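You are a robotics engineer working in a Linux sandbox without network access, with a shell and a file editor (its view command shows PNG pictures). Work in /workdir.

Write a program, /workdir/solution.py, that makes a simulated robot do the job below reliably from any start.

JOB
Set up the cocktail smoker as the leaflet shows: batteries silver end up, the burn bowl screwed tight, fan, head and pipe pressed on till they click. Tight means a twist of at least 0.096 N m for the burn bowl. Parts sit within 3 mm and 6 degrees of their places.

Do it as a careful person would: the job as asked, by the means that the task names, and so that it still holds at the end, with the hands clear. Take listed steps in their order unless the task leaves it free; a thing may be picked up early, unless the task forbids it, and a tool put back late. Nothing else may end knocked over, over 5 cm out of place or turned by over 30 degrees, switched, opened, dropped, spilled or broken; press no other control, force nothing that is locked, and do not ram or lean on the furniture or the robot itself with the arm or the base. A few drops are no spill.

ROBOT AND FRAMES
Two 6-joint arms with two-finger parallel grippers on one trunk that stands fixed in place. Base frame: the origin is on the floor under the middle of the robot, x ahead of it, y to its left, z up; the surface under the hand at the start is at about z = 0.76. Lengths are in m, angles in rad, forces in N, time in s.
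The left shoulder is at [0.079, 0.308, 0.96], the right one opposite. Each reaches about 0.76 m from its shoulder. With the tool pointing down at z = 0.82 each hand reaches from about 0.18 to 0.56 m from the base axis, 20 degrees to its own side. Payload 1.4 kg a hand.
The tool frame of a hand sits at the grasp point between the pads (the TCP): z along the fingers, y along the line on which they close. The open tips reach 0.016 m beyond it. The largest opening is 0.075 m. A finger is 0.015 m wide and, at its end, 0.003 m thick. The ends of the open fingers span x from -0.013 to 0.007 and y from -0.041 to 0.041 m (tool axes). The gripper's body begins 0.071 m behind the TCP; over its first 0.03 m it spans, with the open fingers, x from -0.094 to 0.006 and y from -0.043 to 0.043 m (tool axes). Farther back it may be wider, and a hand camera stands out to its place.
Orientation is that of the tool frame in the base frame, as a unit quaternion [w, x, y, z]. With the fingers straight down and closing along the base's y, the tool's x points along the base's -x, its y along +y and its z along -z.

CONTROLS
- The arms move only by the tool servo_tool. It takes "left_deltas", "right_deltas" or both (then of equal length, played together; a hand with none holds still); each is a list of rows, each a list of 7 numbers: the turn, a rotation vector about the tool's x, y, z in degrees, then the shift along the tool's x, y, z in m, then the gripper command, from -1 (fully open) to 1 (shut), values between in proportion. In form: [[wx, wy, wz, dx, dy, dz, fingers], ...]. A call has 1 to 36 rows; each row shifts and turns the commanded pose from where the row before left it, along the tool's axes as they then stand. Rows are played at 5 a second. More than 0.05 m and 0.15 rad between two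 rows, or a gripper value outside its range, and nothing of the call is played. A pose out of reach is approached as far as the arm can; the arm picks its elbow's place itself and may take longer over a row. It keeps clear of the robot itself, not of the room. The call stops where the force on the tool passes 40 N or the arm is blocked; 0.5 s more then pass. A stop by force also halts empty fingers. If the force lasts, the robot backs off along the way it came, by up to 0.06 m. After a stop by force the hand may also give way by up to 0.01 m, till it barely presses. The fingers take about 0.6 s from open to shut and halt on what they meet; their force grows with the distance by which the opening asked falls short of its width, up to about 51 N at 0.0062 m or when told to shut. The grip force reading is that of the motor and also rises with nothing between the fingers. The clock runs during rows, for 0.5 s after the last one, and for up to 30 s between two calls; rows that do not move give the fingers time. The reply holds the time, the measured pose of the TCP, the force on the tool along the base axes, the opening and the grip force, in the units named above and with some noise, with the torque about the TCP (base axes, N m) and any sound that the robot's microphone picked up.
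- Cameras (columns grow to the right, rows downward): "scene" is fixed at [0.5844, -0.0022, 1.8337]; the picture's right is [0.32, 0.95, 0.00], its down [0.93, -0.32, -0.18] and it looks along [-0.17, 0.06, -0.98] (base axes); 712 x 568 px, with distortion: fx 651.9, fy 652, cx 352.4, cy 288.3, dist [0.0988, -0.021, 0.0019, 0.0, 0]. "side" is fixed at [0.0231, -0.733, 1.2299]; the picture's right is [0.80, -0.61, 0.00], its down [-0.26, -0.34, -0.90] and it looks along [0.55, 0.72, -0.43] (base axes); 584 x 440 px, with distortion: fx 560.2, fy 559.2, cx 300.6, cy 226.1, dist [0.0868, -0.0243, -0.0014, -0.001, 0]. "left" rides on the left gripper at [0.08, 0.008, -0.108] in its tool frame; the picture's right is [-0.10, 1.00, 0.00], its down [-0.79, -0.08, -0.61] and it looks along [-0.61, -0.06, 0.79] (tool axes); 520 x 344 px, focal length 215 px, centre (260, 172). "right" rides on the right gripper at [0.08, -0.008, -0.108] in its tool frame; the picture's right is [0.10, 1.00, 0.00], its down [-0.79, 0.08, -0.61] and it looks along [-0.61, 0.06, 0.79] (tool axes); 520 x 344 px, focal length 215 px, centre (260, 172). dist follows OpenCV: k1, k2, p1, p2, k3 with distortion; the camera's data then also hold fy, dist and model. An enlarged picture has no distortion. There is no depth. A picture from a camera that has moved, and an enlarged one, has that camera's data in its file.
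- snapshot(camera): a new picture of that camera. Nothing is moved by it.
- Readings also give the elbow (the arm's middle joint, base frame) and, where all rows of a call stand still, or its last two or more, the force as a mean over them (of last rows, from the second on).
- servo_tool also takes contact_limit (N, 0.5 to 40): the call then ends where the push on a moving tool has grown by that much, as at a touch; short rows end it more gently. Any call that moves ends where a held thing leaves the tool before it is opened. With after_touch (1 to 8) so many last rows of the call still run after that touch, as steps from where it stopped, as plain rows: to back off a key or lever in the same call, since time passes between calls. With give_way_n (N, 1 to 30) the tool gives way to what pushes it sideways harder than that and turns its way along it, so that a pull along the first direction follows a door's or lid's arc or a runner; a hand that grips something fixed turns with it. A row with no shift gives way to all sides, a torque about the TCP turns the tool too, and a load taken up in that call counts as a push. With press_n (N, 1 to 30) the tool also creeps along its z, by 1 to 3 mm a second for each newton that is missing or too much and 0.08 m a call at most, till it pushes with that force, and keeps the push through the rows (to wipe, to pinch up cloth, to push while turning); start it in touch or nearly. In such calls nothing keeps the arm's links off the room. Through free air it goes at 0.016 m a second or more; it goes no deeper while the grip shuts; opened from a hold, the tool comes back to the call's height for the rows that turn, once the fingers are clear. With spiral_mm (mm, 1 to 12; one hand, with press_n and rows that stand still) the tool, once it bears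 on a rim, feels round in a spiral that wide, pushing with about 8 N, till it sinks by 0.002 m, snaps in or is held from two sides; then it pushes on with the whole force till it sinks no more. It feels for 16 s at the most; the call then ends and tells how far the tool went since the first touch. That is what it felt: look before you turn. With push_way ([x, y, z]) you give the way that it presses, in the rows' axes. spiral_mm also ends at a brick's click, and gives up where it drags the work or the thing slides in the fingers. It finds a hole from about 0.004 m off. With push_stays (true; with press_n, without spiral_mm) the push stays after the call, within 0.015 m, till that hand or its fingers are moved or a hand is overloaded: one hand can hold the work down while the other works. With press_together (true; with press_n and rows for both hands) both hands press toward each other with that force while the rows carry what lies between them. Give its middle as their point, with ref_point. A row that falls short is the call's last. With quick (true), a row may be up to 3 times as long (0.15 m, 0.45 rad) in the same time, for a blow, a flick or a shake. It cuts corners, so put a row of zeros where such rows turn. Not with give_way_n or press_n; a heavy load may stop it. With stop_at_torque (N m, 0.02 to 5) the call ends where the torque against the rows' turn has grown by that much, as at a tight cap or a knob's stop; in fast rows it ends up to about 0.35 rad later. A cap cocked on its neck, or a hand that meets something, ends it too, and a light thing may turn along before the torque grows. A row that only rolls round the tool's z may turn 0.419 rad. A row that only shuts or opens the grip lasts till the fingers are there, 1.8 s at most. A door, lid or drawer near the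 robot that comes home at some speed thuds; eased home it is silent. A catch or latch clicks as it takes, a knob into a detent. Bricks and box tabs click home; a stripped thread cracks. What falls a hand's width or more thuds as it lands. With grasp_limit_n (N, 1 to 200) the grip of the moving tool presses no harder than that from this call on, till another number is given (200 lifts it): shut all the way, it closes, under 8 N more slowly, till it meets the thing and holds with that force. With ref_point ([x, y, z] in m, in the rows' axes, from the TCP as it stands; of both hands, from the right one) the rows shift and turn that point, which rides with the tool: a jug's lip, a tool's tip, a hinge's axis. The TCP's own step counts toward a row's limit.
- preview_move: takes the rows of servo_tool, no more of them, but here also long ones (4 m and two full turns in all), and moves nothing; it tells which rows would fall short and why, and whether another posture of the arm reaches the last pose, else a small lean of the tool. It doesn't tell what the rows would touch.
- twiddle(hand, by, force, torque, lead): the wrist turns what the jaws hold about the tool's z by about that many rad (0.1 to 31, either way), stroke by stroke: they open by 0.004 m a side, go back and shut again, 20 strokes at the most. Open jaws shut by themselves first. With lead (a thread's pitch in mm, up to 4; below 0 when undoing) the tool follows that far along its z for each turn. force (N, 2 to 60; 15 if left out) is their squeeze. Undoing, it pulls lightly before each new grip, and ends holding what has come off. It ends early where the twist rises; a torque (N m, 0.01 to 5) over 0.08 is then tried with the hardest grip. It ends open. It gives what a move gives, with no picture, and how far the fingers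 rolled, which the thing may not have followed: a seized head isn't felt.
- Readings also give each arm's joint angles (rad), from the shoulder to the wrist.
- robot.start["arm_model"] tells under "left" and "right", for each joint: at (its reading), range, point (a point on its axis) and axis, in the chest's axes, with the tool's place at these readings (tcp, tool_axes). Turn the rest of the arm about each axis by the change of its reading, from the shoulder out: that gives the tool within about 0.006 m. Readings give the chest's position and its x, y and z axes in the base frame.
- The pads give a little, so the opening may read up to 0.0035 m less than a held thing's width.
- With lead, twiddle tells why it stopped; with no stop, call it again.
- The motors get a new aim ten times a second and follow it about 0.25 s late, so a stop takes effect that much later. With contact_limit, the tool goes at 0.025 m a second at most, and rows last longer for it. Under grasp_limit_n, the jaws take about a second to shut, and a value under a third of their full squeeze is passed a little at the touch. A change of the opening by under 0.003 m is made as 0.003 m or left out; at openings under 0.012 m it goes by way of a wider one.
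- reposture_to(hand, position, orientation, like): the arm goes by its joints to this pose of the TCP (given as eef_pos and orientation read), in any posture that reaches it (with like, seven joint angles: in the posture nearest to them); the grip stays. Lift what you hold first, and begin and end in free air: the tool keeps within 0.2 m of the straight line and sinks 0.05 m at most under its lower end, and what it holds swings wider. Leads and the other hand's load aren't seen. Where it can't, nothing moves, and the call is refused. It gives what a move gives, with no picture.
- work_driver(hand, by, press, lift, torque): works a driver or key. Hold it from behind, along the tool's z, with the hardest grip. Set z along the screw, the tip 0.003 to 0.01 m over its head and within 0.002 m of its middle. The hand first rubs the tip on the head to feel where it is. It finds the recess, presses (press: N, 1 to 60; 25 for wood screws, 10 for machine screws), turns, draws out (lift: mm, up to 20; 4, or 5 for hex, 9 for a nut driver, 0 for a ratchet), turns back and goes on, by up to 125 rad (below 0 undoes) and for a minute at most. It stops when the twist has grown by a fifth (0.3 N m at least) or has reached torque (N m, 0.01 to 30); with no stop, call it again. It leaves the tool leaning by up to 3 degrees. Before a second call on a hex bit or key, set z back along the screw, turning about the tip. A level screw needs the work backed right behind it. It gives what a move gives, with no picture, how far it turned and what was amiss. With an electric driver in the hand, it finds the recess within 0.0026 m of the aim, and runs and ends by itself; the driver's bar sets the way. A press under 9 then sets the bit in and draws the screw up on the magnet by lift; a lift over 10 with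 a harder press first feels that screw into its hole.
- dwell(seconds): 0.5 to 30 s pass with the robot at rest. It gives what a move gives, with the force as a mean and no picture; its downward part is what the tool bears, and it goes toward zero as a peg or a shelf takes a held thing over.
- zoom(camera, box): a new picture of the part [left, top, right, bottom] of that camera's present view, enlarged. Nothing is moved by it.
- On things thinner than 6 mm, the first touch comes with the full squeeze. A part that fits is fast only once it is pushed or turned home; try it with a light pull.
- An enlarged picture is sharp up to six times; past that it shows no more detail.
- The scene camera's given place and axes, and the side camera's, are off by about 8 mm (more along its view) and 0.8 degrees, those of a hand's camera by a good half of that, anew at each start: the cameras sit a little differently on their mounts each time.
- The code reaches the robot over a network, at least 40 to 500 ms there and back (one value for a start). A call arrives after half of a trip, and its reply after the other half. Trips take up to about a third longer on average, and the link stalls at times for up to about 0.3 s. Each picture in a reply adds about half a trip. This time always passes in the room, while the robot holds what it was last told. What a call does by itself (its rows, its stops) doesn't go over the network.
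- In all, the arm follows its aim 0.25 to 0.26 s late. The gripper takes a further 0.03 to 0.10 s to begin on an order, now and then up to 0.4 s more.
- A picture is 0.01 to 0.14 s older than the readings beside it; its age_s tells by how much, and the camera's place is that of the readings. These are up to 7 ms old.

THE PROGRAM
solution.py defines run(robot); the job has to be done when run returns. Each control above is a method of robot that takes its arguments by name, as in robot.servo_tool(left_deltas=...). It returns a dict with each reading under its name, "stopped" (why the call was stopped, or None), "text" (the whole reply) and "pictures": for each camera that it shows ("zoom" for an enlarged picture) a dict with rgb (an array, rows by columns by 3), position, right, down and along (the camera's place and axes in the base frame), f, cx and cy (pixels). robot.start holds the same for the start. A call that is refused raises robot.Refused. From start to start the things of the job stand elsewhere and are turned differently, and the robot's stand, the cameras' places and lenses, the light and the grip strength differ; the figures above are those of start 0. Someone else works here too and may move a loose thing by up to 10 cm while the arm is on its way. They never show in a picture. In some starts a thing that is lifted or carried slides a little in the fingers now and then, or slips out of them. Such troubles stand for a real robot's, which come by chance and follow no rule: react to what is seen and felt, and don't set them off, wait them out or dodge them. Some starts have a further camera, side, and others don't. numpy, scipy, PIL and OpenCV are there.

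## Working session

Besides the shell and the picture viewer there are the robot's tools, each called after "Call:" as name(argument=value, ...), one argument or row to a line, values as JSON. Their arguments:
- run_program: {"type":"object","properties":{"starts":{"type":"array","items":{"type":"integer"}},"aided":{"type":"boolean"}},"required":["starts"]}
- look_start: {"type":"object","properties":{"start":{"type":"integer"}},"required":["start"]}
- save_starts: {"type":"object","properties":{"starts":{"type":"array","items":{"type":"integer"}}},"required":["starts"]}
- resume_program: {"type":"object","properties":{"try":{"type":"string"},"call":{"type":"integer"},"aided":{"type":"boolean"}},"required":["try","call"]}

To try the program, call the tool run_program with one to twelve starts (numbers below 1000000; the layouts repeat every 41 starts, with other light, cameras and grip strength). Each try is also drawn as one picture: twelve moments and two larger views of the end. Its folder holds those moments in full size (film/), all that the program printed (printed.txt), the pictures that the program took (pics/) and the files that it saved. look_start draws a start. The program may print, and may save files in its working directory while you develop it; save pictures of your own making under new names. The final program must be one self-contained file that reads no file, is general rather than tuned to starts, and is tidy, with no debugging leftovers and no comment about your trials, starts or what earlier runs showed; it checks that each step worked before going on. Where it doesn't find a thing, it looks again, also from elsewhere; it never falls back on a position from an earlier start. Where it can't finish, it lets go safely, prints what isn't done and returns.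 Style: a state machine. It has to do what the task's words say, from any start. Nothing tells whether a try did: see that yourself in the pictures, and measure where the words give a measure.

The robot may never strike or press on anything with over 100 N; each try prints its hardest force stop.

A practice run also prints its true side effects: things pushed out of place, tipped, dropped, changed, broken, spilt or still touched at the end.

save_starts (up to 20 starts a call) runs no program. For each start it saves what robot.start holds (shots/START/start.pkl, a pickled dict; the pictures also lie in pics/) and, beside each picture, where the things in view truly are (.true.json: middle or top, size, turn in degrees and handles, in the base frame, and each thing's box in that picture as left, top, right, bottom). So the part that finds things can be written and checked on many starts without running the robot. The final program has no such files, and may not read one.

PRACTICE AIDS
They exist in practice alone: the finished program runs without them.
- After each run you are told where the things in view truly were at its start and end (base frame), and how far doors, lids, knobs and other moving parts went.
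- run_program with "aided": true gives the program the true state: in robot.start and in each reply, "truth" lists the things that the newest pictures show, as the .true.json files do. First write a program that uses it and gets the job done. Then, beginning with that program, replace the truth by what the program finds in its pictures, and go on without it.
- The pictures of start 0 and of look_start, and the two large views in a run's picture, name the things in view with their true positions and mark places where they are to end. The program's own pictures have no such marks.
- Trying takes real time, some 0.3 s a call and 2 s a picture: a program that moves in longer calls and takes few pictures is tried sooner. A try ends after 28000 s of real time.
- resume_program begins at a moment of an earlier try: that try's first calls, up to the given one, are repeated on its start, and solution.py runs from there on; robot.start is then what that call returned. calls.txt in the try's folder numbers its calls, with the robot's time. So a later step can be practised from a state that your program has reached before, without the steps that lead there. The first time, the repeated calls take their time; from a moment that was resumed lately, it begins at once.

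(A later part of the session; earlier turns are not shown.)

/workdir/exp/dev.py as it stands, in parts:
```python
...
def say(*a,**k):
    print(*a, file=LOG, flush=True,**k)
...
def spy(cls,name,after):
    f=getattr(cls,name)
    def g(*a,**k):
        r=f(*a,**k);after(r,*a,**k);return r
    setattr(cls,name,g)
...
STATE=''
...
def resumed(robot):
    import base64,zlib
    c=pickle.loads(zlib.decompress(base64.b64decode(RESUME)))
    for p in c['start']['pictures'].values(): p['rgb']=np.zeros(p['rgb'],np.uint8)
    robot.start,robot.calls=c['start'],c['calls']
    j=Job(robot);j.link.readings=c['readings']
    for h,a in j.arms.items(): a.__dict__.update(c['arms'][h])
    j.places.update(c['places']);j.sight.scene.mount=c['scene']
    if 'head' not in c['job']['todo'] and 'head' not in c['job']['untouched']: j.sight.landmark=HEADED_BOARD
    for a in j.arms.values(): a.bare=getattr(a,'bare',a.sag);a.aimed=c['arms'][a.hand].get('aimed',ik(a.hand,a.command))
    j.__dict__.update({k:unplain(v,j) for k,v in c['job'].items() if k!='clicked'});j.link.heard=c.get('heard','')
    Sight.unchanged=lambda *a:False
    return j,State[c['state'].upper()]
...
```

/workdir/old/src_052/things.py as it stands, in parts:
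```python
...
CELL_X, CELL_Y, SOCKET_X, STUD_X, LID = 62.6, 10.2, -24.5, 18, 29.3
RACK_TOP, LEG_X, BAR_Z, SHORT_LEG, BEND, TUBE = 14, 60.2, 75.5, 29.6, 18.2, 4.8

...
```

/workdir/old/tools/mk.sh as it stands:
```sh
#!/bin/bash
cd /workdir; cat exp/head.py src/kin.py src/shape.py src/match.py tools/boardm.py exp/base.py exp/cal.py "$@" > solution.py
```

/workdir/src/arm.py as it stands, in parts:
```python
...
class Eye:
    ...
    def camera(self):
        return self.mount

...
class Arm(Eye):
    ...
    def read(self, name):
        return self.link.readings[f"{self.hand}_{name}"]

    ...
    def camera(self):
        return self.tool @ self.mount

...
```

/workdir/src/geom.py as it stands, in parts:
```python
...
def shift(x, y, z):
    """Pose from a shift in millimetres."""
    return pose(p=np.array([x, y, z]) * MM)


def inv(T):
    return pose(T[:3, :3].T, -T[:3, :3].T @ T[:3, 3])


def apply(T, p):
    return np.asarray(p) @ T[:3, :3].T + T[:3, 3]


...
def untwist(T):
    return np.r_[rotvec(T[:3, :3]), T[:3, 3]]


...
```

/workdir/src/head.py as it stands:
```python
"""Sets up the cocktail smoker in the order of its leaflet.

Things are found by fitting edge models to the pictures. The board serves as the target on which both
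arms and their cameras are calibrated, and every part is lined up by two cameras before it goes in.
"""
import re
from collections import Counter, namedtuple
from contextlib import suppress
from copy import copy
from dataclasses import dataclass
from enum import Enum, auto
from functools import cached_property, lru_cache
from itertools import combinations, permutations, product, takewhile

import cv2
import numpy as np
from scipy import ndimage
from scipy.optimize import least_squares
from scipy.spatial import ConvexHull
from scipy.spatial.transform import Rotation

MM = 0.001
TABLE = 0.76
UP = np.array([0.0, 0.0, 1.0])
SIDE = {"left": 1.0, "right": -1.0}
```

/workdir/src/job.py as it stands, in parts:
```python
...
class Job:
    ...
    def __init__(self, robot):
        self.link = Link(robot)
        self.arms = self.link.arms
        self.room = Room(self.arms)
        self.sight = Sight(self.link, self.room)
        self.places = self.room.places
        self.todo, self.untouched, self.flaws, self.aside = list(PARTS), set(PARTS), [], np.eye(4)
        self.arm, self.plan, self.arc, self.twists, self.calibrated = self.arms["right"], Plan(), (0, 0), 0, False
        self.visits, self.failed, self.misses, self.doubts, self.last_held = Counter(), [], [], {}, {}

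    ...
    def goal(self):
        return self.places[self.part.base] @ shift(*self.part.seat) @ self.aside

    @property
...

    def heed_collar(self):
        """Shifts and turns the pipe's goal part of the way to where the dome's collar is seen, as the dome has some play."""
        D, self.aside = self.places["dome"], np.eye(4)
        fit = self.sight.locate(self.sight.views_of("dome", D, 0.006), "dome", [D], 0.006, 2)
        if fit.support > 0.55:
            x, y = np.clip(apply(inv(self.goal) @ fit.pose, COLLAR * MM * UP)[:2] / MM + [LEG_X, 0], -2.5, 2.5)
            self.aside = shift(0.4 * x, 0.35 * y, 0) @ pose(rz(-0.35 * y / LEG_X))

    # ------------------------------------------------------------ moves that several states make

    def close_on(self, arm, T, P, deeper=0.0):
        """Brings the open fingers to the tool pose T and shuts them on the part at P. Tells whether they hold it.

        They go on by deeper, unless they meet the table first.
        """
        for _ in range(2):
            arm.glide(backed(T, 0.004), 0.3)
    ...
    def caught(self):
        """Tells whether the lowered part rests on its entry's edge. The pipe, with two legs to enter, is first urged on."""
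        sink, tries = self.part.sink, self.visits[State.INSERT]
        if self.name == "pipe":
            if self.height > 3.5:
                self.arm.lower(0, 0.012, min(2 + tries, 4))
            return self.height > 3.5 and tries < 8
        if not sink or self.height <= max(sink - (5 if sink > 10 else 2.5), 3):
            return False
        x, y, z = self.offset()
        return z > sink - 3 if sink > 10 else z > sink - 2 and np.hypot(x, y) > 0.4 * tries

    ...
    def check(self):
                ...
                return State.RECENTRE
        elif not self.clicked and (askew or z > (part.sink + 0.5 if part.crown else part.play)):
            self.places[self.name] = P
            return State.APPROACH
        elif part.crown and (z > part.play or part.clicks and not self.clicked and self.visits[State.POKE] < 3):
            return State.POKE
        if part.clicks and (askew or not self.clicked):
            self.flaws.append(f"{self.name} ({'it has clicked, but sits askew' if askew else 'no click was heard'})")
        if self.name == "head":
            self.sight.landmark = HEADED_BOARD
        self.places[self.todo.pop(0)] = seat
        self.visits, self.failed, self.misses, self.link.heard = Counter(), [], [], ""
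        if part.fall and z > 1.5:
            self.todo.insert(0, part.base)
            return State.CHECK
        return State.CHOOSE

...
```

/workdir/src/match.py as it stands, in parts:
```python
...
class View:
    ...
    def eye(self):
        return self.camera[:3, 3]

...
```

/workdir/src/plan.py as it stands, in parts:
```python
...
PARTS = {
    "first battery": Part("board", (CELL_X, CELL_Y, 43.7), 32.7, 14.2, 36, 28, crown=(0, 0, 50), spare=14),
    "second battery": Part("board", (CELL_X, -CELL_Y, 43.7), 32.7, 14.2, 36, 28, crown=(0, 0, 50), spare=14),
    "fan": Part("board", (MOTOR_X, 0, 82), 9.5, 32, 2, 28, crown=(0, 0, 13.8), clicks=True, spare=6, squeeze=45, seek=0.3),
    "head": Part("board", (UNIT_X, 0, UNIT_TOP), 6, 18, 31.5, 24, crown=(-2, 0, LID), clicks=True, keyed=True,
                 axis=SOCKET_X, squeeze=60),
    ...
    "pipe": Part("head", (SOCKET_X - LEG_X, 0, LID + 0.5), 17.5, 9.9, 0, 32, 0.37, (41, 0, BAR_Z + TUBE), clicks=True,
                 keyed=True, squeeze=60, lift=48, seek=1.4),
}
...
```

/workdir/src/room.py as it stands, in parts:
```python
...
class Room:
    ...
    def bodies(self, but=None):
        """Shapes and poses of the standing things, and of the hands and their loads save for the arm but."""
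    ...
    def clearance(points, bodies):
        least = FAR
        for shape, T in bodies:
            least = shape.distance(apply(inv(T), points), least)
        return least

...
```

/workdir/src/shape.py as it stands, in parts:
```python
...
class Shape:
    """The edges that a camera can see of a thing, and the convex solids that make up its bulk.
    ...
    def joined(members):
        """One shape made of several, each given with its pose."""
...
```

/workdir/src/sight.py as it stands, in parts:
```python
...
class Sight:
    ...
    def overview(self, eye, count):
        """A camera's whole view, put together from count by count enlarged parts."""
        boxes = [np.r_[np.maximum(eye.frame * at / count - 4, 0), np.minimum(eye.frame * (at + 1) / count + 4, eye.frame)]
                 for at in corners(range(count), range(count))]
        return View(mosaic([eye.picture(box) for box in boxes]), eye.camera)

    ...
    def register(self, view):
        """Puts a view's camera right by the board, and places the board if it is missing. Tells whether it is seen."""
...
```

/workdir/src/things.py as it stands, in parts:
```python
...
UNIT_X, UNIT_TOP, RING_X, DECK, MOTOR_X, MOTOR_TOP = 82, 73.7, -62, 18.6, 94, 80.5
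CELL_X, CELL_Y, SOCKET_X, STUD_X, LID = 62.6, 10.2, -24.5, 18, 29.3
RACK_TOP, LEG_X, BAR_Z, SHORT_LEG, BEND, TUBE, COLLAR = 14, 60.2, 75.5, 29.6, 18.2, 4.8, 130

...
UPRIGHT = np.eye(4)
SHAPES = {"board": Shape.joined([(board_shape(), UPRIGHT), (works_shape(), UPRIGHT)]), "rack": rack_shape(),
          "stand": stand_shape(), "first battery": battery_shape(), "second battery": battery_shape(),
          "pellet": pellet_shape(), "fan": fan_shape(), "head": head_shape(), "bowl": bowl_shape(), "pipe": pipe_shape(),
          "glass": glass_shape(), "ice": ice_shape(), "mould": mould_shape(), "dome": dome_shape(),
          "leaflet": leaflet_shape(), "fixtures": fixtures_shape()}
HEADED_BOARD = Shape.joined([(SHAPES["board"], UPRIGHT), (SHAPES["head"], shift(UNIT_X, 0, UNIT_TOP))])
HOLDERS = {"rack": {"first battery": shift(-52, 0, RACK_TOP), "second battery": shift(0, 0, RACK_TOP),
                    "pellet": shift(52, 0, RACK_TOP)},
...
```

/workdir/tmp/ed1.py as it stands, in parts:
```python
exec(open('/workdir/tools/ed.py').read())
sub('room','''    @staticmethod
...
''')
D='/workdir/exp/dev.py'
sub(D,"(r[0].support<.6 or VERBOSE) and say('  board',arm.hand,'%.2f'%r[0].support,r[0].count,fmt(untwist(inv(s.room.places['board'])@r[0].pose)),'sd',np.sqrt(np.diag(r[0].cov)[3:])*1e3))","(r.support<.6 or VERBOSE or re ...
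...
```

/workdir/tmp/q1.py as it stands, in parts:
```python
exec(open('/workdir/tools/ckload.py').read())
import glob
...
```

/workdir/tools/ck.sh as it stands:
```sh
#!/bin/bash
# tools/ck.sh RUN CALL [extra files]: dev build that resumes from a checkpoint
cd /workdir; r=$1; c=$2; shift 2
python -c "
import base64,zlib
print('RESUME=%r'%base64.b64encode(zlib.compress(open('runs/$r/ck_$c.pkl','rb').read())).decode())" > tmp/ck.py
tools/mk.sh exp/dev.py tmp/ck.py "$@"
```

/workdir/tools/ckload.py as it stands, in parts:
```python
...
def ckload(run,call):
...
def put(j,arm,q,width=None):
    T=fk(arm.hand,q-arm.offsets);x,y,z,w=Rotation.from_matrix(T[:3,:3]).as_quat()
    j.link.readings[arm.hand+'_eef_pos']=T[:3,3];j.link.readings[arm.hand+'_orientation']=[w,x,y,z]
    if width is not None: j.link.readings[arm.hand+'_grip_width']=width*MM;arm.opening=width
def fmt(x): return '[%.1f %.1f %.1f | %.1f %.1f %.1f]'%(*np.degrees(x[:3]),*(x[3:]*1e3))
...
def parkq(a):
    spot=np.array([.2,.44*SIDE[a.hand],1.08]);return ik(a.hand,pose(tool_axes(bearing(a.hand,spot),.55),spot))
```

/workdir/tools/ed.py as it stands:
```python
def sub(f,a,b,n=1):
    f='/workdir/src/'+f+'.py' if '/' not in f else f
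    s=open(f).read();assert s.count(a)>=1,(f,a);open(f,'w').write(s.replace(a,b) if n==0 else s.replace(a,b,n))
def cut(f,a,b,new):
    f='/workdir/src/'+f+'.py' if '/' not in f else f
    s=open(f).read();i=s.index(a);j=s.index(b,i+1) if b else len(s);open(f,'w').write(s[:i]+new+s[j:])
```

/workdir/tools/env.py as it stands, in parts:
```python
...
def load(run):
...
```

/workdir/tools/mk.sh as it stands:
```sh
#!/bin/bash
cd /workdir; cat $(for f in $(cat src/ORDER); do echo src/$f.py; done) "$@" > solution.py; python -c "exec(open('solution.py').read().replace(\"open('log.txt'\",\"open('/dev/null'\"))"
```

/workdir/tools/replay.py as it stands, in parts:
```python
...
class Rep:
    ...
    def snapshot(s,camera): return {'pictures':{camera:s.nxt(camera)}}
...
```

```bash
cd /workdir && python - <<'E'
exec(open('tools/ed.py').read())
sub('job','''self.flaws, self.aside = list(PARTS), set(PARTS), [], np.eye(4)''','''self.flaws = list(PARTS), set(PARTS), []''')
sub('job',''' @ self.aside
''','''
''')
cut('job','''    def heed_collar''','''    # ------------------------------------------------------------ moves that''','')
sub('job','''        if self.name == "pipe":
            self.heed_collar()
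''','')
sub('job','''        if self.name == "head":
            self.sight.landmark = HEADED_BOARD
''','''        self.sight.landmark = LANDMARKS.get(self.name, self.sight.landmark)
''')
sub('things',''', TUBE, COLLAR = 14, 60.2, 75.5, 29.6, 18.2, 4.8, 130''',''', TUBE = 14, 60.2, 75.5, 29.6, 18.2, 4.8''')
sub('things','COLLAR','130',0)
sub('things','''HEADED_BOARD = Shape.joined([(SHAPES["board"], UPRIGHT), (SHAPES["head"], shift(UNIT_X, 0, UNIT_TOP))])
''','''BUILT = [(SHAPES["board"], UPRIGHT), (SHAPES["head"], shift(UNIT_X, 0, UNIT_TOP)), (SHAPES["dome"], shift(RING_X, 0, DECK))]
LANDMARKS = {"head": Shape.joined(BUILT[:2]), "dome": Shape.joined(BUILT)}    # the board, once that part is on it
''')
sub('/workdir/exp/dev.py',"j.sight.landmark=HEADED_BOARD","j.sight.landmark=LANDMARKS['head' if 'dome' in c['job']['todo'] else 'dome']")
sub('/workdir/tools/ckload.py',"j.sight.landmark=HEADED_BOARD","j.sight.landmark=LANDMARKS['head' if 'dome' in j.todo else 'dome']")
sub('plan','seek=1.4','seek=1.0')
E
grep -n "landmark" src/*.py | cut -c1-170; sed -n '/def middle/,/return/p;/def box/,/return/p' src/shape.py
cat > exp/truthlog.py <<'E'

def tell_truth(a,tag):
    r=a.link.robot.robot.snapshot(camera='scene')
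    say('      TRUTH',tag,*['%s %s yaw %s tilt %s z %s;'%(t['name'][-4:],t['centre'],t['yaw'],t['tilt'],t['foot_top_z']) for t in r.get('truth',[]) if t['name'] in('smoke dome','smoke pipe')])
for n in ('align','insert','check'): spy(Job,n,lambda r,j:tell_truth(j.arm,STATE))
spy(Job,'finish',lambda r,j:j.sight.register(j.sight.overview(j.sight.scene,3)))
E
tools/ck.sh 052_start140 770 exp/truthlog.py
```

```text
src/job.py:559:        self.sight.landmark = LANDMARKS.get(self.name, self.sight.landmark)
src/sight.py:26:        self.scene, self.landmark = Eye(link, "scene"), SHAPES["board"]
src/sight.py:116:        B = self.spot(view, self.landmark, search).pose
src/sight.py:118:        fit = best_fit([refine([view], self.landmark, T, spread(1, 15), 0.004, rounds=4) for T in starts])
src/sight.py:167:            return (seen + views[-1].share(self.landmark, self.room.places["board"])
src/sight.py:178:        shape, B = self.landmark, self.room.places["board"]
src/sight.py:264:        view = self.look(self.scene, apply(self.room.places["board"], self.landmark.points), 0.06)
    def box(self):
        return np.array([self.points.min(0), self.points.max(0)])
    def middle(self):
        return self.box.mean(0)
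```

Call:
resume_program(
  try="052_start140",
  call=770,
  aided=true,
)

```text
start 140: the program ran to its end; ended at 1535 s after 65 calls; force stops 0; side effects: none; picture: runs/055_start140/film.png
truly, at the start (base frame, m): battery middle [0.53, -0.182, 0.799], turned -68.0 degrees; battery middle [0.549, -0.23, 0.799], turned -68.0 degrees; oak pellet middle [0.569, -0.279, 0.789], turned -68.0 degrees; rocks glass middle [0.474, 0.214, 0.792], turned -92.0 degrees; ice ball middle [0.423, 0.319, 0.783], turned -89.0 degrees; smoke dome middle [0.608, 0.31, 0.825], turned -86.0 degrees; fan wheel middle [0.374, -0.101, 0.767], turned -122.0 degrees; smoker head middle [0.423, -0.252, 0.782], turned -89.0 degrees; burn bowl middle [0.389, -0.378, 0.773], turned -82.0 degrees; smoke pipe middle [0.655, -0.318, 0.815], turned 90.0 degrees; saucer middle [0.212, -0.818, 0.93], turned 179.0 degrees; smoker board middle [0.548, 0.024, 0.806], turned -91.0 degrees; ice mould middle [0.423, 0.319, 0.765], turned -89.0 degrees; shot glass middle [0.027, -0.823, 0.95], turned 179.0 degrees; top left island unit drawer middle [-0.026, -0.739, 0.783], slid to 0.0 (shut 0.0, open 0.475); hibiscus bottle middle [0.527, -0.704, 0.793], turned 2.0 degrees
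truly, at the end (base frame, m): oak pellet middle [0.544, -0.077, 0.89], turned -49.0 degrees; rocks glass middle [0.55, 0.084, 0.812], turned -114.0 degrees; ice ball middle [0.551, 0.085, 0.81], turned -120.0 degrees; smoke dome middle [0.549, 0.084, 0.846], turned -103.0 degrees; smoker head middle [0.545, -0.06, 0.857], turned -92.0 degrees; burn bowl middle [0.544, -0.078, 0.876], turned 101.0 degrees; smoke pipe middle [0.546, 0.024, 0.905], turned -91.0 degrees; ice mould middle [0.423, 0.319, 0.765], turned -89.0 degrees; saucer middle [0.212, -0.818, 0.93], turned 179.0 degrees
truly, parts that move: top left island unit drawer slides from 0 (shut) to 475 (open) mm: 0 at the start, 0 to 0 on the way, 0 at the end
The smoker is set up.
```

```bash
cd /workdir; cut -c1-200 runs/055_start140/log.txt | head -50
```

```text
== carry ['pipe'] t 1430.9 real 6 call 770
== align ['pipe'] t 1439.8 real 27 call 772
  set board [548.39  29.78 761.38] -90.9
  locate pipe 0.68 204 moved [-1.1 1.0 -0.2 deg | -0.3 -4.2 -1.5 mm] goal [-2.2 0.9 0.2 deg | -5.0 -5.4 36.7 mm] 2
  settle True [ 0.61 -0.55  0.06]
  locate pipe 0.68 226 moved [0.5 1.1 1.7 deg | -2.2 -0.1 0.8 mm] goal [0.7 1.0 1.7 deg | -1.6 0.5 25.3 mm] 2
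  settle True [-0.17  0.04  0.41]
  locate pipe 0.70 214 moved [0.3 0.1 0.0 deg | -0.3 0.4 0.1 mm] goal [0.2 0.1 0.0 deg | -0.3 0.2 25.0 mm] 2
      TRUTH align dome [0.549, 0.085, 0.845] yaw -103.0 tilt 0 z [0.78, 0.91]; pipe [0.549, 0.025, 0.929] yaw -92.0 tilt 1 z [0.887, 0.972];
== insert ['pipe'] t 1471.5 real 122 call 797
    play [-0.2 0.2 -0.3 deg | 0.7 -2.5 6.4 mm] F [ 0.62 -0.35  0.66] M [0.0, -0.1, 0.06] w 9.0
    play [-0.8 0.2 -0.2 deg | 1.1 -3.8 -0.0 mm] F [ 0.32 -0.59  4.18] M [-0.12, 0.05, 0.0] w 9.0
    play [-0.3 0.3 0.2 deg | -1.8 -1.2 1.2 mm] F [-1.7  0.2  0. ] M [-0.02, 0.11, -0.03] w 9.0
      TRUTH insert dome [0.549, 0.085, 0.845] yaw -103.0 tilt 0 z [0.78, 0.91]; pipe [0.547, 0.024, 0.906] yaw -92.0 tilt 1 z [0.864, 0.948];
== press ['pipe'] t 1482.4 real 156 call 800
    play [-0.3 -0.0 -0.3 deg | 1.5 -2.2 -0.6 mm] F [-1.47  1.14  4.75] M [-0.03, 0.14, -0.01] w 9.0
    play [-0.2 -0.6 -0.6 deg | 3.9 -2.4 -3.0 mm] F [-2.21  4.24  7.54] M [-0.05, 0.1, -0.01] w 9.0
    play [-0.2 -0.8 -0.5 deg | 5.2 -1.1 -5.1 mm] F [-1.84  4.53 11.37] M [-0.02, 0.04, 0.05] w 9.0
    play [-0.4 -1.0 -0.6 deg | 6.1 -1.8 -7.3 mm] F [-2.05  6.07 15.3 ] M [-0.09, 0.1, 0.05] w 9.0
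    play [-0.5 -1.0 -0.8 deg | 6.8 -2.8 -9.1 mm] F [-2.35  8.02 18.94] M [-0.07, 0.07, -0.02] w 9.0
    play [-0.6 -1.0 -1.0 deg | 7.5 -3.6 -12.0 mm] F [-2.33  8.99 22.7 ] M [-0.08, 0.09, 0.0] w 9.0
    play [-1.5 -0.6 -1.2 deg | 7.1 -6.0 -19.3 mm] F [-2.12 10.41 25.01] M [-0.06, 0.05, 0.01] w 9.0
   !! left stopped in row 6 (left hand): the arm was blocked; the commanded pose is now the measured one ['heard: snap', 'stopped in row 6 (left hand): the arm was blocked; the commanded pose is now t
    play [2.4 -0.2 0.7 deg | 1.4 1.3 -2.4 mm] F [-3.61 11.72 28.78] M [-0.05, -0.13, 0.09] w 9.0
    play [-0.8 -0.2 -0.9 deg | 0.8 -0.0 -2.5 mm] F [-3.3  2.2  2.3] M [-0.08, -0.09, 0.08] w 8.7
    play [-1.9 -0.4 -1.3 deg | 1.9 -0.5 -1.4 mm] F [-2.5  1.1  1. ] M [-0.06, -0.01, 0.11] w 8.7
== release ['pipe'] t 1505.3 real 271 call 810
  grip (17.9, 200) 17.7 0.8
== check ['pipe'] t 1509.2 real 288 call 812
  grip (75.0,) 75.0 0.1
  locate pipe 0.78 208 moved [0.8 -0.6 -0.7 deg | 0.0 0.8 -0.9 mm] goal [0.8 -0.6 -0.7 deg | 0.0 0.8 -0.9 mm] 2
      TRUTH check dome [0.549, 0.084, 0.846] yaw -103.0 tilt 1 z [0.78, 0.911]; pipe [0.546, 0.024, 0.905] yaw -91.0 tilt 1 z [0.863, 0.946];
== finish [] t 1511.1 real 307 call 821
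  spot (360, 6, 5, 0.55) 0.35 512 [561.04 152.25 761.57] 79
  register False [-0.0 0.0 0.0 deg | 0.0 0.0 0.0 mm]
peak MB 139 cpu 15.199447636
end
  first battery[0.0 0.0 0.0 deg | 62.6 10.2 43.7 mm]
  second battery[0.0 0.0 0.0 deg | 62.6 -10.2 43.7 mm]
  fan[0.0 0.0 0.0 deg | 94.0 0.0 82.0 mm]
  head[0.0 0.0 0.0 deg | 82.0 0.0 73.7 mm]
  bowl[0.0 0.0 0.0 deg | 100.0 0.0 103.0 mm]
  pellet[0.0 0.0 0.0 deg | 100.0 0.0 115.0 mm]
  glass[0.0 0.0 0.0 deg | -62.0 0.0 18.6 mm]
  ice[0.0 0.0 0.0 deg | -62.0 0.0 28.1 mm]
  dome[0.0 0.0 0.0 deg | -62.0 0.0 18.6 mm]
  pipe[0.0 0.0 0.0 deg | -2.7 0.0 103.5 mm]
  board
  [548.39  29.78 760.  ]
```

```bash
cd /workdir && cat > tmp/q2.py <<'E'
exec(open('/workdir/tools/ckload.py').read())
j=ckload('055_start140',821);s=j.sight
for a in j.arms.values(): put(j,a,parkq(a),75)
e=[e for e in load('055_start140') if 'overview' in e['tag']][-1];v=e['views'][0];c=v.camera.copy()
B=j.places['board']
for name,mark in (('board',SHAPES['board']),*LANDMARKS.items()):
    s.landmark=mark;v.camera=c.copy();t=time.time()
    others=[b for n,b in j.room.bodies().items() if n!='board']
    print(name,mark.middle*1e3,j.room.clearance(apply(B,mark.points),others),j.room.clearance(apply(B,[mark.middle]),others),[(n,round(np.linalg.norm((T-B)[:2,3])*1e3)) for n,T in j.places.items() if n in PARTS][-2:])
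    print(s.register(v),fmt(untwist(inv(c)@v.camera)),time.time()-t)
    P=j.places.pop('pipe');v.camera=c.copy()
    print(' without pipe',s.register(v),fmt(untwist(inv(c)@v.camera)));j.places['pipe']=P
E
python tmp/q2.py; grep -h -B3 "register" runs/05[12]*/log.txt runs/049*/log.txt runs/04[5-8]*/log.txt | grep "== find\|register" | sed 's/ t [0-9].*//; s/\[[-0-9].*//' | paste - - | sort | uniq -c
```

```text
board [ 0.   -0.   45.25] -0.012199999999999964 0.008198750100000006 [('dome', 62), ('pipe', 3)]
False [-0.0 0.0 0.0 | 0.0 0.0 0.0] 3.893220901489258
 without pipe True [-0.8 -0.2 -0.6 | 3.7 -17.0 -8.1]
head [ 0.   -0.   59.25] -0.012199999999999964 0.00827314610000001 [('dome', 62), ('pipe', 3)]
False [-0.0 0.0 0.0 | 0.0 0.0 0.0] 5.642850637435913
 without pipe True [-0.3 -0.1 -0.6 | 1.9 -7.5 -6.0]
dome [ 0.  -0.  74.3] -0.012199999999999964 0.008353121800000009 [('dome', 62), ('pipe', 3)]
False [-0.0 0.0 0.0 | 0.0 0.0 0.0] 7.160477876663208
 without pipe True [-0.6 -0.5 -0.6 | 9.7 -12.8 -2.9]
     20   register True 	  register True 
     20   register True 	== find ['first battery']
     20 == find ['first battery']	  register True 
```

```bash
cd /workdir && cp -r src old/src_056 && tools/mk.sh exp/dev.py
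```

```text
(no output)
```

Call:
run_program(
  starts=[138,143,144,145,146,147,148,149,150,151,152,108],
)

```text
start 138: the program ran to its end; ended at 1054 s after 724 calls; force stops 0; side effects: none; picture: runs/056_start138/film.png
truly, at the start (base frame, m): battery middle [0.507, -0.185, 0.799], turned -77.0 degrees; battery middle [0.518, -0.235, 0.799], turned -77.0 degrees; oak pellet middle [0.53, -0.286, 0.789], turned -77.0 degrees; rocks glass middle [0.522, 0.201, 0.792], turned -100.0 degrees; ice ball middle [0.438, 0.371, 0.783], turned -80.0 degrees; smoke dome middle [0.681, 0.311, 0.825], turned -64.0 degrees; fan wheel middle [0.384, -0.09, 0.767], turned -82.0 degrees; smoker head middle [0.362, -0.288, 0.782], turned -126.0 degrees; burn bowl middle [0.351, -0.375, 0.773], turned -115.0 degrees; smoke pipe middle [0.691, -0.336, 0.815], turned 96.0 degrees; parts holder middle [0.518, -0.235, 0.774], turned -77.0 degrees; smoker board middle [0.518, 0.015, 0.806], turned -94.0 degrees; parts holder middle [0.691, -0.337, 0.791], turned -84.0 degrees; leaflet middle [0.681, -0.005, 0.905], turned -95.0 degrees; ice mould middle [0.438, 0.371, 0.765], turned -80.0 degrees
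truly, at the end (base frame, m): battery middle [0.523, -0.049, 0.829], turned -54.0 degrees; battery middle [0.503, -0.048, 0.829], turned -73.0 degrees; oak pellet middle [0.51, -0.086, 0.89], turned -61.0 degrees; rocks glass middle [0.522, 0.077, 0.812], turned -125.0 degrees; ice ball middle [0.526, 0.075, 0.81], turned -116.0 degrees; smoke dome middle [0.522, 0.076, 0.845], turned -96.0 degrees; fan wheel middle [0.511, -0.079, 0.849], turned -112.0 degrees; smoker head middle [0.512, -0.067, 0.857], turned -95.0 degrees; burn bowl middle [0.51, -0.085, 0.876], turned 100.0 degrees; smoke pipe middle [0.518, 0.016, 0.904], turned -94.0 degrees; ice mould middle [0.438, 0.371, 0.765], turned -80.0 degrees; saucer middle [0.144, -0.811, 0.93], turned 176.0 degrees
The smoker is set up.

start 143: the program ran to its end; ended at 1094 s after 726 calls; force stops 0; side effects: none; picture: runs/056_start143/film.png
truly, at the start (base frame, m): battery middle [0.548, -0.221, 0.799], turned -91.0 degrees; battery middle [0.547, -0.273, 0.799], turned -91.0 degrees; oak pellet middle [0.546, -0.325, 0.789], turned -91.0 degrees; rocks glass middle [0.536, 0.226, 0.792], turned -123.0 degrees; ice ball middle [0.406, 0.202, 0.783], turned -67.0 degrees; smoke dome middle [0.673, 0.308, 0.825], turned -90.0 degrees; fan wheel middle [0.4, -0.2, 0.767], turned -110.0 degrees; smoker head middle [0.38, -0.308, 0.782], turned -108.0 degrees; burn bowl middle [0.46, -0.387, 0.773], turned -131.0 degrees; smoke pipe middle [0.648, -0.357, 0.815], turned 98.0 degrees; ice mould middle [0.406, 0.202, 0.765], turned -67.0 degrees; smoker board middle [0.547, -0.006, 0.806], turned -95.0 degrees; parts holder middle [0.547, -0.273, 0.774], turned -91.0 degrees
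truly, at the end (base frame, m): battery middle [0.552, -0.07, 0.829], turned -54.0 degrees; battery middle [0.531, -0.068, 0.829], turned -77.0 degrees; oak pellet middle [0.538, -0.107, 0.89], turned -64.0 degrees; rocks glass middle [0.553, 0.055, 0.812], turned -147.0 degrees; ice ball middle [0.552, 0.052, 0.81], turned -81.0 degrees; smoke dome middle [0.552, 0.055, 0.845], turned -114.0 degrees; fan wheel middle [0.539, -0.1, 0.849], turned -74.0 degrees; smoker head middle [0.54, -0.088, 0.857], turned -94.0 degrees; burn bowl middle [0.538, -0.106, 0.876], turned 86.0 degrees; smoke pipe middle [0.546, -0.005, 0.905], turned -95.0 degrees; saucer middle [0.161, -0.826, 0.93], turned 175.0 degrees; ice mould middle [0.406, 0.202, 0.765], turned -67.0 degrees
The smoker is set up.

start 144: the program ran to its end; ended at 1344 s after 811 calls; force stops 0; side effects: none; picture: runs/056_start144/film.png
truly, at the start (base frame, m): battery middle [0.52, -0.195, 0.799], turned -74.0 degrees; battery middle [0.534, -0.245, 0.799], turned -74.0 degrees; oak pellet middle [0.548, -0.295, 0.789], turned -74.0 degrees; rocks glass middle [0.388, 0.165, 0.792], turned -119.0 degrees; ice ball middle [0.411, 0.332, 0.783], turned -55.0 degrees; smoke dome middle [0.639, 0.389, 0.825], turned -93.0 degrees; fan wheel middle [0.369, -0.131, 0.767], turned -84.0 degrees; smoker head middle [0.435, -0.226, 0.782], turned -68.0 degrees; burn bowl middle [0.452, -0.332, 0.773], turned -92.0 degrees; smoke pipe middle [0.636, -0.249, 0.815], turned 84.0 degrees; parts holder middle [0.534, -0.245, 0.774], turned -74.0 degrees; smoker board middle [0.53, 0.079, 0.806], turned -86.0 degrees; ice mould middle [0.411, 0.332, 0.765], turned -55.0 degrees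; parts holder middle [0.636, -0.25, 0.791], turned -96.0 degrees
truly, at the end (base frame, m): battery middle [0.545, 0.017, 0.829], turned -49.0 degrees; battery middle [0.525, 0.016, 0.829], turned -57.0 degrees; oak pellet middle [0.537, -0.021, 0.891], turned -36.0 degrees; rocks glass middle [0.526, 0.141, 0.812], turned -115.0 degrees; ice ball middle [0.526, 0.14, 0.81], turned -81.0 degrees; smoke dome middle [0.527, 0.142, 0.845], turned -109.0 degrees; fan wheel middle [0.537, -0.015, 0.849], turned -75.0 degrees; smoker head middle [0.536, -0.002, 0.857], turned -87.0 degrees; burn bowl middle [0.537, -0.02, 0.877], turned 131.0 degrees; smoke pipe middle [0.531, 0.081, 0.904], turned -87.0 degrees; saucer middle [0.274, -0.79, 0.93], turned -176.0 degrees; ice mould middle [0.411, 0.332, 0.765], turned -55.0 degrees; shot glass middle [0.09, -0.813, 0.95], turned -176.0 degrees; top left island unit drawer middle [0.03, -0.734, 0.783], slid to 0.0 (shut 0.0, open 0.475)
truly, parts that move: top left island unit drawer slides from 0 (shut) to 475 (open) mm: 0 at the start, 0 to 0 on the way, 0 at the end
The smoker is set up.

start 145: the program ran to its end; ended at 1059 s after 689 calls; force stops 0; side effects: none; picture: runs/056_start145/film.png
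truly, at the start (base frame, m): battery middle [0.491, -0.296, 0.799], turned -95.0 degrees; battery middle [0.487, -0.348, 0.799], turned -95.0 degrees; oak pellet middle [0.482, -0.4, 0.789], turned -95.0 degrees; rocks glass middle [0.564, 0.197, 0.792], turned -107.0 degrees; ice ball middle [0.561, 0.285, 0.783], turned -112.0 degrees; smoke dome middle [0.705, 0.244, 0.825], turned -59.0 degrees; fan wheel middle [0.422, -0.297, 0.767], turned -92.0 degrees; smoker head middle [0.358, -0.262, 0.782], turned -101.0 degrees; burn bowl middle [0.381, -0.427, 0.773], turned -117.0 degrees; smoke pipe middle [0.601, -0.384, 0.815], turned 76.0 degrees; parts holder middle [0.487, -0.348, 0.774], turned -95.0 degrees; smoker board middle [0.55, -0.053, 0.806], turned -97.0 degrees; parts holder middle [0.6, -0.385, 0.791], turned -104.0 degrees
truly, at the end (base frame, m): battery middle [0.552, -0.116, 0.829], turned -57.0 degrees; battery middle [0.533, -0.114, 0.829], turned -77.0 degrees; oak pellet middle [0.538, -0.152, 0.891], turned -76.0 degrees; rocks glass middle [0.558, 0.009, 0.812], turned -132.0 degrees; ice ball middle [0.558, 0.008, 0.81], turned -138.0 degrees; smoke dome middle [0.558, 0.009, 0.845], turned -85.0 degrees; fan wheel middle [0.539, -0.146, 0.849], turned -35.0 degrees; smoker head middle [0.54, -0.134, 0.857], turned -97.0 degrees; burn bowl middle [0.538, -0.152, 0.877], turned 117.0 degrees; smoke pipe middle [0.55, -0.051, 0.904], turned -97.0 degrees; parts holder middle [0.486, -0.348, 0.774], turned -94.0 degrees; saucer middle [0.135, -0.859, 0.93], turned 173.0 degrees
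The smoker is set up.

start 146: the program ran to its end; ended at 1322 s after 686 calls; force stops 0; side effects: none; picture: runs/056_start146/film.png
truly, at the start (base frame, m): battery middle [0.542, -0.247, 0.799], turned -109.0 degrees; battery middle [0.525, -0.296, 0.799], turned -109.0 degrees; oak pellet middle [0.508, -0.345, 0.789], turned -109.0 degrees; rocks glass middle [0.461, 0.2, 0.792], turned -71.0 degrees; ice ball middle [0.477, 0.29, 0.783], turned -102.0 degrees; smoke dome middle [0.603, 0.271, 0.825], turned -88.0 degrees; fan wheel middle [0.389, -0.194, 0.767], turned -77.0 degrees; smoker head middle [0.362, -0.323, 0.782], turned -86.0 degrees; burn bowl middle [0.485, -0.432, 0.773], turned -112.0 degrees; smoke pipe middle [0.664, -0.378, 0.815], turned 115.0 degrees; saucer middle [0.137, -0.833, 0.93], turned 173.0 degrees; smoker board middle [0.548, -0.026, 0.806], turned -97.0 degrees; hibiscus bottle middle [0.461, -0.748, 0.793], turned -4.0 degrees; ice mould middle [0.477, 0.29, 0.765], turned -102.0 degrees; top left island unit drawer middle [-0.093, -0.733, 0.783], slid to 0.0 (shut 0.0, open 0.475)
truly, at the end (base frame, m): battery middle [0.552, -0.09, 0.829], turned -76.0 degrees; battery middle [0.531, -0.087, 0.829], turned -99.0 degrees; oak pellet middle [0.539, -0.125, 0.891], turned -66.0 degrees; rocks glass middle [0.556, 0.036, 0.812], turned -98.0 degrees; ice ball middle [0.557, 0.034, 0.81], turned -127.0 degrees; smoke dome middle [0.556, 0.036, 0.845], turned -113.0 degrees; fan wheel middle [0.538, -0.119, 0.849], turned -79.0 degrees; smoker head middle [0.54, -0.107, 0.857], turned -96.0 degrees; burn bowl middle [0.538, -0.125, 0.877], turned 107.0 degrees; smoke pipe middle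 [0.55, -0.024, 0.905], turned -96.0 degrees; saucer middle [0.137, -0.833, 0.93], turned 173.0 degrees; ice mould middle [0.477, 0.29, 0.765], turned -102.0 degrees
truly, parts that move: top left island unit drawer slides from 0 (shut) to 475 (open) mm: 0 at the start, 0 to 0 on the way, 0 at the end
The smoker is set up.

start 147: the program ran to its end; ended at 1107 s after 678 calls; force stops 0; side effects: none; picture: runs/056_start147/film.png
truly, at the start (base frame, m): battery middle [0.523, -0.2, 0.799], turned -87.0 degrees; battery middle [0.525, -0.252, 0.799], turned -87.0 degrees; oak pellet middle [0.528, -0.304, 0.789], turned -87.0 degrees; rocks glass middle [0.385, 0.175, 0.792], turned -82.0 degrees; ice ball middle [0.396, 0.343, 0.783], turned -94.0 degrees; smoke dome middle [0.577, 0.355, 0.825], turned -73.0 degrees; fan wheel middle [0.45, -0.184, 0.767], turned -82.0 degrees; smoker head middle [0.437, -0.278, 0.782], turned -76.0 degrees; burn bowl middle [0.424, -0.354, 0.773], turned -70.0 degrees; smoke pipe middle [0.634, -0.288, 0.815], turned 97.0 degrees; saucer middle [0.239, -0.798, 0.93], turned -180.0 degrees; smoker board middle [0.551, 0.053, 0.806], turned -90.0 degrees; ice mould middle [0.396, 0.343, 0.765], turned -94.0 degrees; top left island unit drawer middle [-0.002, -0.726, 0.783], slid to 0.0 (shut 0.0, open 0.475); hibiscus bottle middle [0.55, -0.675, 0.793], turned 3.0 degrees
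truly, at the end (base frame, m): battery middle [0.561, -0.01, 0.829], turned -61.0 degrees; battery middle [0.541, -0.01, 0.829], turned -63.0 degrees; oak pellet middle [0.551, -0.047, 0.89], turned -53.0 degrees; rocks glass middle [0.55, 0.115, 0.812], turned -99.0 degrees; ice ball middle [0.551, 0.116, 0.81], turned -120.0 degrees; smoke dome middle [0.55, 0.115, 0.845], turned -90.0 degrees; fan wheel middle [0.551, -0.041, 0.849], turned -63.0 degrees; smoker head middle [0.551, -0.029, 0.857], turned -90.0 degrees; burn bowl middle [0.552, -0.047, 0.876], turned 149.0 degrees; smoke pipe middle [0.551, 0.055, 0.905], turned -90.0 degrees; ice mould middle [0.396, 0.343, 0.765], turned -94.0 degrees; saucer middle [0.239, -0.798, 0.93], turned -180.0 degrees; shot glass middle [0.054, -0.808, 0.95], turned -180.0 degrees; top left island unit drawer middle [-0.002, -0.726, 0.783], slid to 0.0 (shut 0.0, open 0.475)
truly, parts that move: top left island unit drawer slides from 0 (shut) to 475 (open) mm: 0 at the start, 0 to 0 on the way, 0 at the end
The smoker is set up.

start 148: the program ran to its end; ended at 1063 s after 691 calls; force stops 0; side effects: none; picture: runs/056_start148/film.png
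truly, at the start (base frame, m): battery middle [0.539, -0.213, 0.799], turned -86.0 degrees; battery middle [0.543, -0.265, 0.799], turned -86.0 degrees; oak pellet middle [0.547, -0.317, 0.789], turned -86.0 degrees; rocks glass middle [0.469, 0.216, 0.792], turned -120.0 degrees; ice ball middle [0.443, 0.374, 0.783], turned -68.0 degrees; smoke dome middle [0.632, 0.337, 0.825], turned -65.0 degrees; fan wheel middle [0.423, -0.097, 0.767], turned -93.0 degrees; smoker head middle [0.452, -0.297, 0.782], turned -114.0 degrees; burn bowl middle [0.371, -0.241, 0.773], turned -82.0 degrees; smoke pipe middle [0.706, -0.322, 0.815], turned 66.0 degrees; ice mould middle [0.443, 0.374, 0.765], turned -68.0 degrees; parts holder middle [0.543, -0.265, 0.774], turned -86.0 degrees; smoker board middle [0.552, 0.018, 0.806], turned -92.0 degrees
truly, at the end (base frame, m): battery middle [0.559, -0.046, 0.829], turned -48.0 degrees; battery middle [0.539, -0.045, 0.829], turned -78.0 degrees; oak pellet middle [0.548, -0.083, 0.89], turned -61.0 degrees; rocks glass middle [0.554, 0.08, 0.812], turned -141.0 degrees; ice ball middle [0.554, 0.079, 0.81], turned -99.0 degrees; smoke dome middle [0.553, 0.079, 0.845], turned -87.0 degrees; fan wheel middle [0.549, -0.077, 0.849], turned -110.0 degrees; smoker head middle [0.549, -0.065, 0.857], turned -92.0 degrees; burn bowl middle [0.548, -0.083, 0.876], turned 122.0 degrees; smoke pipe middle [0.551, 0.019, 0.904], turned -92.0 degrees; ice mould middle [0.443, 0.374, 0.765], turned -68.0 degrees; saucer middle [0.212, -0.823, 0.93], turned 178.0 degrees
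The smoker is set up.

start 149: the program ran to its end; ended at 1285 s after 824 calls; force stops 0; side effects: none; picture: runs/056_start149/film.png
truly, at the start (base frame, m): battery middle [0.531, -0.145, 0.799], turned -67.0 degrees; battery middle [0.552, -0.193, 0.799], turned -67.0 degrees; oak pellet middle [0.572, -0.241, 0.789], turned -67.0 degrees; rocks glass middle [0.512, 0.274, 0.792], turned -91.0 degrees; ice ball middle [0.398, 0.276, 0.783], turned -102.0 degrees; smoke dome middle [0.548, 0.404, 0.825], turned -106.0 degrees; fan wheel middle [0.354, -0.046, 0.767], turned -84.0 degrees; smoker head middle [0.425, -0.244, 0.782], turned -86.0 degrees; burn bowl middle [0.426, -0.339, 0.773], turned -58.0 degrees; smoke pipe middle [0.688, -0.252, 0.815], turned 96.0 degrees; smoker board middle [0.522, 0.078, 0.806], turned -86.0 degrees; ice mould middle [0.398, 0.276, 0.765], turned -102.0 degrees; parts holder middle [0.552, -0.193, 0.774], turned -67.0 degrees; leaflet middle [0.697, 0.091, 0.905], turned -86.0 degrees; parts holder middle [0.688, -0.253, 0.791], turned -84.0 degrees
truly, at the end (base frame, m): battery middle [0.536, 0.015, 0.829], turned -50.0 degrees; battery middle [0.516, 0.013, 0.829], turned -64.0 degrees; oak pellet middle [0.529, -0.024, 0.89], turned -34.0 degrees; rocks glass middle [0.517, 0.139, 0.812], turned -4.0 degrees; ice ball middle [0.515, 0.14, 0.81], turned -108.0 degrees; smoke dome middle [0.518, 0.138, 0.845], turned -129.0 degrees; fan wheel middle [0.528, -0.017, 0.849], turned -97.0 degrees; smoker head middle [0.527, -0.005, 0.857], turned -85.0 degrees; burn bowl middle [0.529, -0.023, 0.876], turned 169.0 degrees; smoke pipe middle [0.521, 0.078, 0.904], turned -86.0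 degrees; saucer middle [0.271, -0.794, 0.93], turned -176.0 degrees; ice mould middle [0.396, 0.276, 0.765], turned -102.0 degrees; shot glass middle [0.087, -0.817, 0.95], turned -176.0 degrees
The glass has left the fingers.
The dome has left the fingers.
The smoker is set up.

start 150: the program ran to its end; ended at 1184 s after 754 calls; force stops 0; side effects: none; picture: runs/056_start150/film.png
truly, at the start (base frame, m): battery middle [0.561, -0.228, 0.799], turned -109.0 degrees; battery middle [0.544, -0.278, 0.799], turned -109.0 degrees; oak pellet middle [0.528, -0.327, 0.789], turned -109.0 degrees; rocks glass middle [0.443, 0.166, 0.792], turned -134.0 degrees; ice ball middle [0.46, 0.255, 0.783], turned -125.0 degrees; smoke dome middle [0.622, 0.31, 0.825], turned -72.0 degrees; fan wheel middle [0.394, -0.089, 0.767], turned -77.0 degrees; smoker head middle [0.408, -0.271, 0.782], turned -104.0 degrees; burn bowl middle [0.401, -0.39, 0.773], turned -111.0 degrees; smoke pipe middle [0.691, -0.364, 0.815], turned 69.0 degrees; parts holder middle [0.544, -0.278, 0.774], turned -109.0 degrees; smoker board middle [0.551, -0.004, 0.806], turned -97.0 degrees; ice mould middle [0.46, 0.255, 0.765], turned -125.0 degrees
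truly, at the end (base frame, m): battery middle [0.554, -0.068, 0.829], turned -78.0 degrees; battery middle [0.534, -0.066, 0.829], turned -97.0 degrees; oak pellet middle [0.54, -0.104, 0.89], turned -87.0 degrees; rocks glass middle [0.558, 0.058, 0.812], turned -142.0 degrees; ice ball middle [0.559, 0.056, 0.81], turned -153.0 degrees; smoke dome middle [0.557, 0.058, 0.845], turned -99.0 degrees; fan wheel middle [0.54, -0.097, 0.849], turned -78.0 degrees; smoker head middle [0.542, -0.085, 0.857], turned -96.0 degrees; burn bowl middle [0.54, -0.103, 0.876], turned 101.0 degrees; smoke pipe middle [0.551, -0.002, 0.904], turned -96.0 degrees; saucer middle [0.137, -0.81, 0.93], turned 173.0 degrees
The smoker is set up.

start 151: the program ran to its end; ended at 1008 s after 717 calls; force stops 0; side effects: none; picture: runs/056_start151/film.png
truly, at the start (base frame, m): battery middle [0.507, -0.195, 0.799], turned -81.0 degrees; battery middle [0.515, -0.246, 0.799], turned -81.0 degrees; oak pellet middle [0.523, -0.297, 0.789], turned -81.0 degrees; rocks glass middle [0.412, 0.182, 0.792], turned -87.0 degrees; ice ball middle [0.436, 0.344, 0.783], turned -124.0 degrees; smoke dome middle [0.584, 0.288, 0.825], turned -97.0 degrees; fan wheel middle [0.356, -0.186, 0.767], turned -86.0 degrees; smoker head middle [0.38, -0.282, 0.782], turned -97.0 degrees; burn bowl middle [0.346, -0.352, 0.773], turned -110.0 degrees; smoke pipe middle [0.656, -0.329, 0.815], turned 84.0 degrees; parts holder middle [0.515, -0.246, 0.774], turned -81.0 degrees; smoker board middle [0.532, 0.009, 0.806], turned -94.0 degrees; ice mould middle [0.436, 0.344, 0.765], turned -124.0 degrees; parts holder middle [0.656, -0.33, 0.791], turned -96.0 degrees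; leaflet middle [0.707, -0.004, 0.905], turned -94.0 degrees
truly, at the end (base frame, m): battery middle [0.538, -0.055, 0.829], turned -52.0 degrees; battery middle [0.517, -0.053, 0.829], turned -74.0 degrees; oak pellet middle [0.524, -0.091, 0.891], turned -64.0 degrees; rocks glass middle [0.536, 0.07, 0.812], turned -109.0 degrees; ice ball middle [0.537, 0.071, 0.81], turned -157.0 degrees; smoke dome middle [0.535, 0.07, 0.845], turned -120.0 degrees; fan wheel middle [0.525, -0.085, 0.849], turned -73.0 degrees; smoker head middle [0.526, -0.073, 0.857], turned -94.0 degrees; burn bowl middle [0.525, -0.09, 0.877], turned 108.0 degrees; smoke pipe middle [0.531, 0.011, 0.904], turned -94.0 degrees; ice mould middle [0.436, 0.344, 0.765], turned -124.0 degrees; saucer middle [0.156, -0.816, 0.93], turned 176.0 degrees
The smoker is set up.

start 152: the program ran to its end; ended at 1121 s after 759 calls; force stops 0; side effects: none; picture: runs/056_start152/film.png
truly, at the start (base frame, m): battery middle [0.534, -0.197, 0.799], turned -97.0 degrees; battery middle [0.528, -0.249, 0.799], turned -97.0 degrees; oak pellet middle [0.522, -0.301, 0.789], turned -97.0 degrees; rocks glass middle [0.464, 0.247, 0.792], turned -88.0 degrees; ice ball middle [0.474, 0.407, 0.783], turned -83.0 degrees; smoke dome middle [0.587, 0.355, 0.825], turned -86.0 degrees; fan wheel middle [0.424, -0.085, 0.767], turned -72.0 degrees; smoker head middle [0.408, -0.232, 0.782], turned -90.0 degrees; burn bowl middle [0.372, -0.3, 0.773], turned -86.0 degrees; smoke pipe middle [0.645, -0.286, 0.815], turned 88.0 degrees; parts holder middle [0.528, -0.249, 0.774], turned -97.0 degrees; smoker board middle [0.549, 0.06, 0.806], turned -91.0 degrees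; parts holder middle [0.645, -0.286, 0.791], turned -92.0 degrees; ice mould middle [0.474, 0.407, 0.765], turned -83.0 degrees; leaflet middle [0.716, 0.043, 0.905], turned -88.0 degrees
truly, at the end (base frame, m): battery middle [0.554, -0.004, 0.829], turned -67.0 degrees; battery middle [0.533, -0.004, 0.829], turned -69.0 degrees; oak pellet middle [0.543, -0.042, 0.89], turned -61.0 degrees; rocks glass middle [0.548, 0.121, 0.812], turned -111.0 degrees; ice ball middle [0.549, 0.122, 0.81], turned -117.0 degrees; smoke dome middle [0.548, 0.12, 0.845], turned -116.0 degrees; fan wheel middle [0.543, -0.035, 0.849], turned -73.0 degrees; smoker head middle [0.544, -0.023, 0.857], turned -91.0 degrees; burn bowl middle [0.543, -0.041, 0.876], turned 131.0 degrees; smoke pipe middle [0.546, 0.061, 0.905], turned -92.0 degrees; saucer middle [0.225, -0.787, 0.93], turned 179.0 degrees; ice mould middle [0.474, 0.407, 0.765], turned -83.0 degrees
The dome has left the fingers.
The smoker is set up.

start 108: the program ran to its end; ended at 1122 s after 736 calls; force stops 0; side effects: none; picture: runs/056_start108/film.png
truly, at the start (base frame, m): battery middle [0.531, -0.145, 0.799], turned -67.0 degrees; battery middle [0.552, -0.193, 0.799], turned -67.0 degrees; oak pellet middle [0.572, -0.241, 0.789], turned -67.0 degrees; rocks glass middle [0.512, 0.274, 0.792], turned -91.0 degrees; ice ball middle [0.398, 0.276, 0.783], turned -102.0 degrees; smoke dome middle [0.548, 0.404, 0.825], turned -106.0 degrees; fan wheel middle [0.354, -0.046, 0.767], turned -84.0 degrees; smoker head middle [0.425, -0.244, 0.782], turned -86.0 degrees; burn bowl middle [0.426, -0.339, 0.773], turned -58.0 degrees; smoke pipe middle [0.688, -0.252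, 0.815], turned 96.0 degrees; saucer middle [0.271, -0.794, 0.93], turned -176.0 degrees; ice mould middle [0.398, 0.276, 0.765], turned -102.0 degrees; smoker board middle [0.522, 0.078, 0.806], turned -86.0 degrees; top left island unit drawer middle [0.026, -0.739, 0.783], slid to 0.0 (shut 0.0, open 0.475); hibiscus bottle middle [0.573, -0.649, 0.793], turned 7.0 degrees; leaflet middle [0.697, 0.091, 0.905], turned -86.0 degrees
truly, at the end (base frame, m): battery middle [0.536, 0.016, 0.829], turned -50.0 degrees; battery middle [0.516, 0.014, 0.829], turned -66.0 degrees; oak pellet middle [0.529, -0.023, 0.89], turned -34.0 degrees; rocks glass middle [0.517, 0.139, 0.812], turned -109.0 degrees; ice ball middle [0.516, 0.139, 0.81], turned -108.0 degrees; smoke dome middle [0.517, 0.139, 0.845], turned -123.0 degrees; fan wheel middle [0.528, -0.016, 0.849], turned -103.0 degrees; smoker head middle [0.528, -0.004, 0.857], turned -86.0 degrees; burn bowl middle [0.529, -0.022, 0.876], turned 167.0 degrees; smoke pipe middle [0.521, 0.079, 0.905], turned -85.0 degrees; saucer middle [0.271, -0.794, 0.93], turned -176.0 degrees; ice mould middle [0.398, 0.276, 0.765], turned -102.0 degrees; shot glass middle [0.087, -0.817, 0.95], turned -176.0 degrees
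truly, parts that move: top left island unit drawer slides from 0 (shut) to 475 (open) mm: 0 at the start, 0 to 0 on the way, 0 at the end
The smoker is set up.
```

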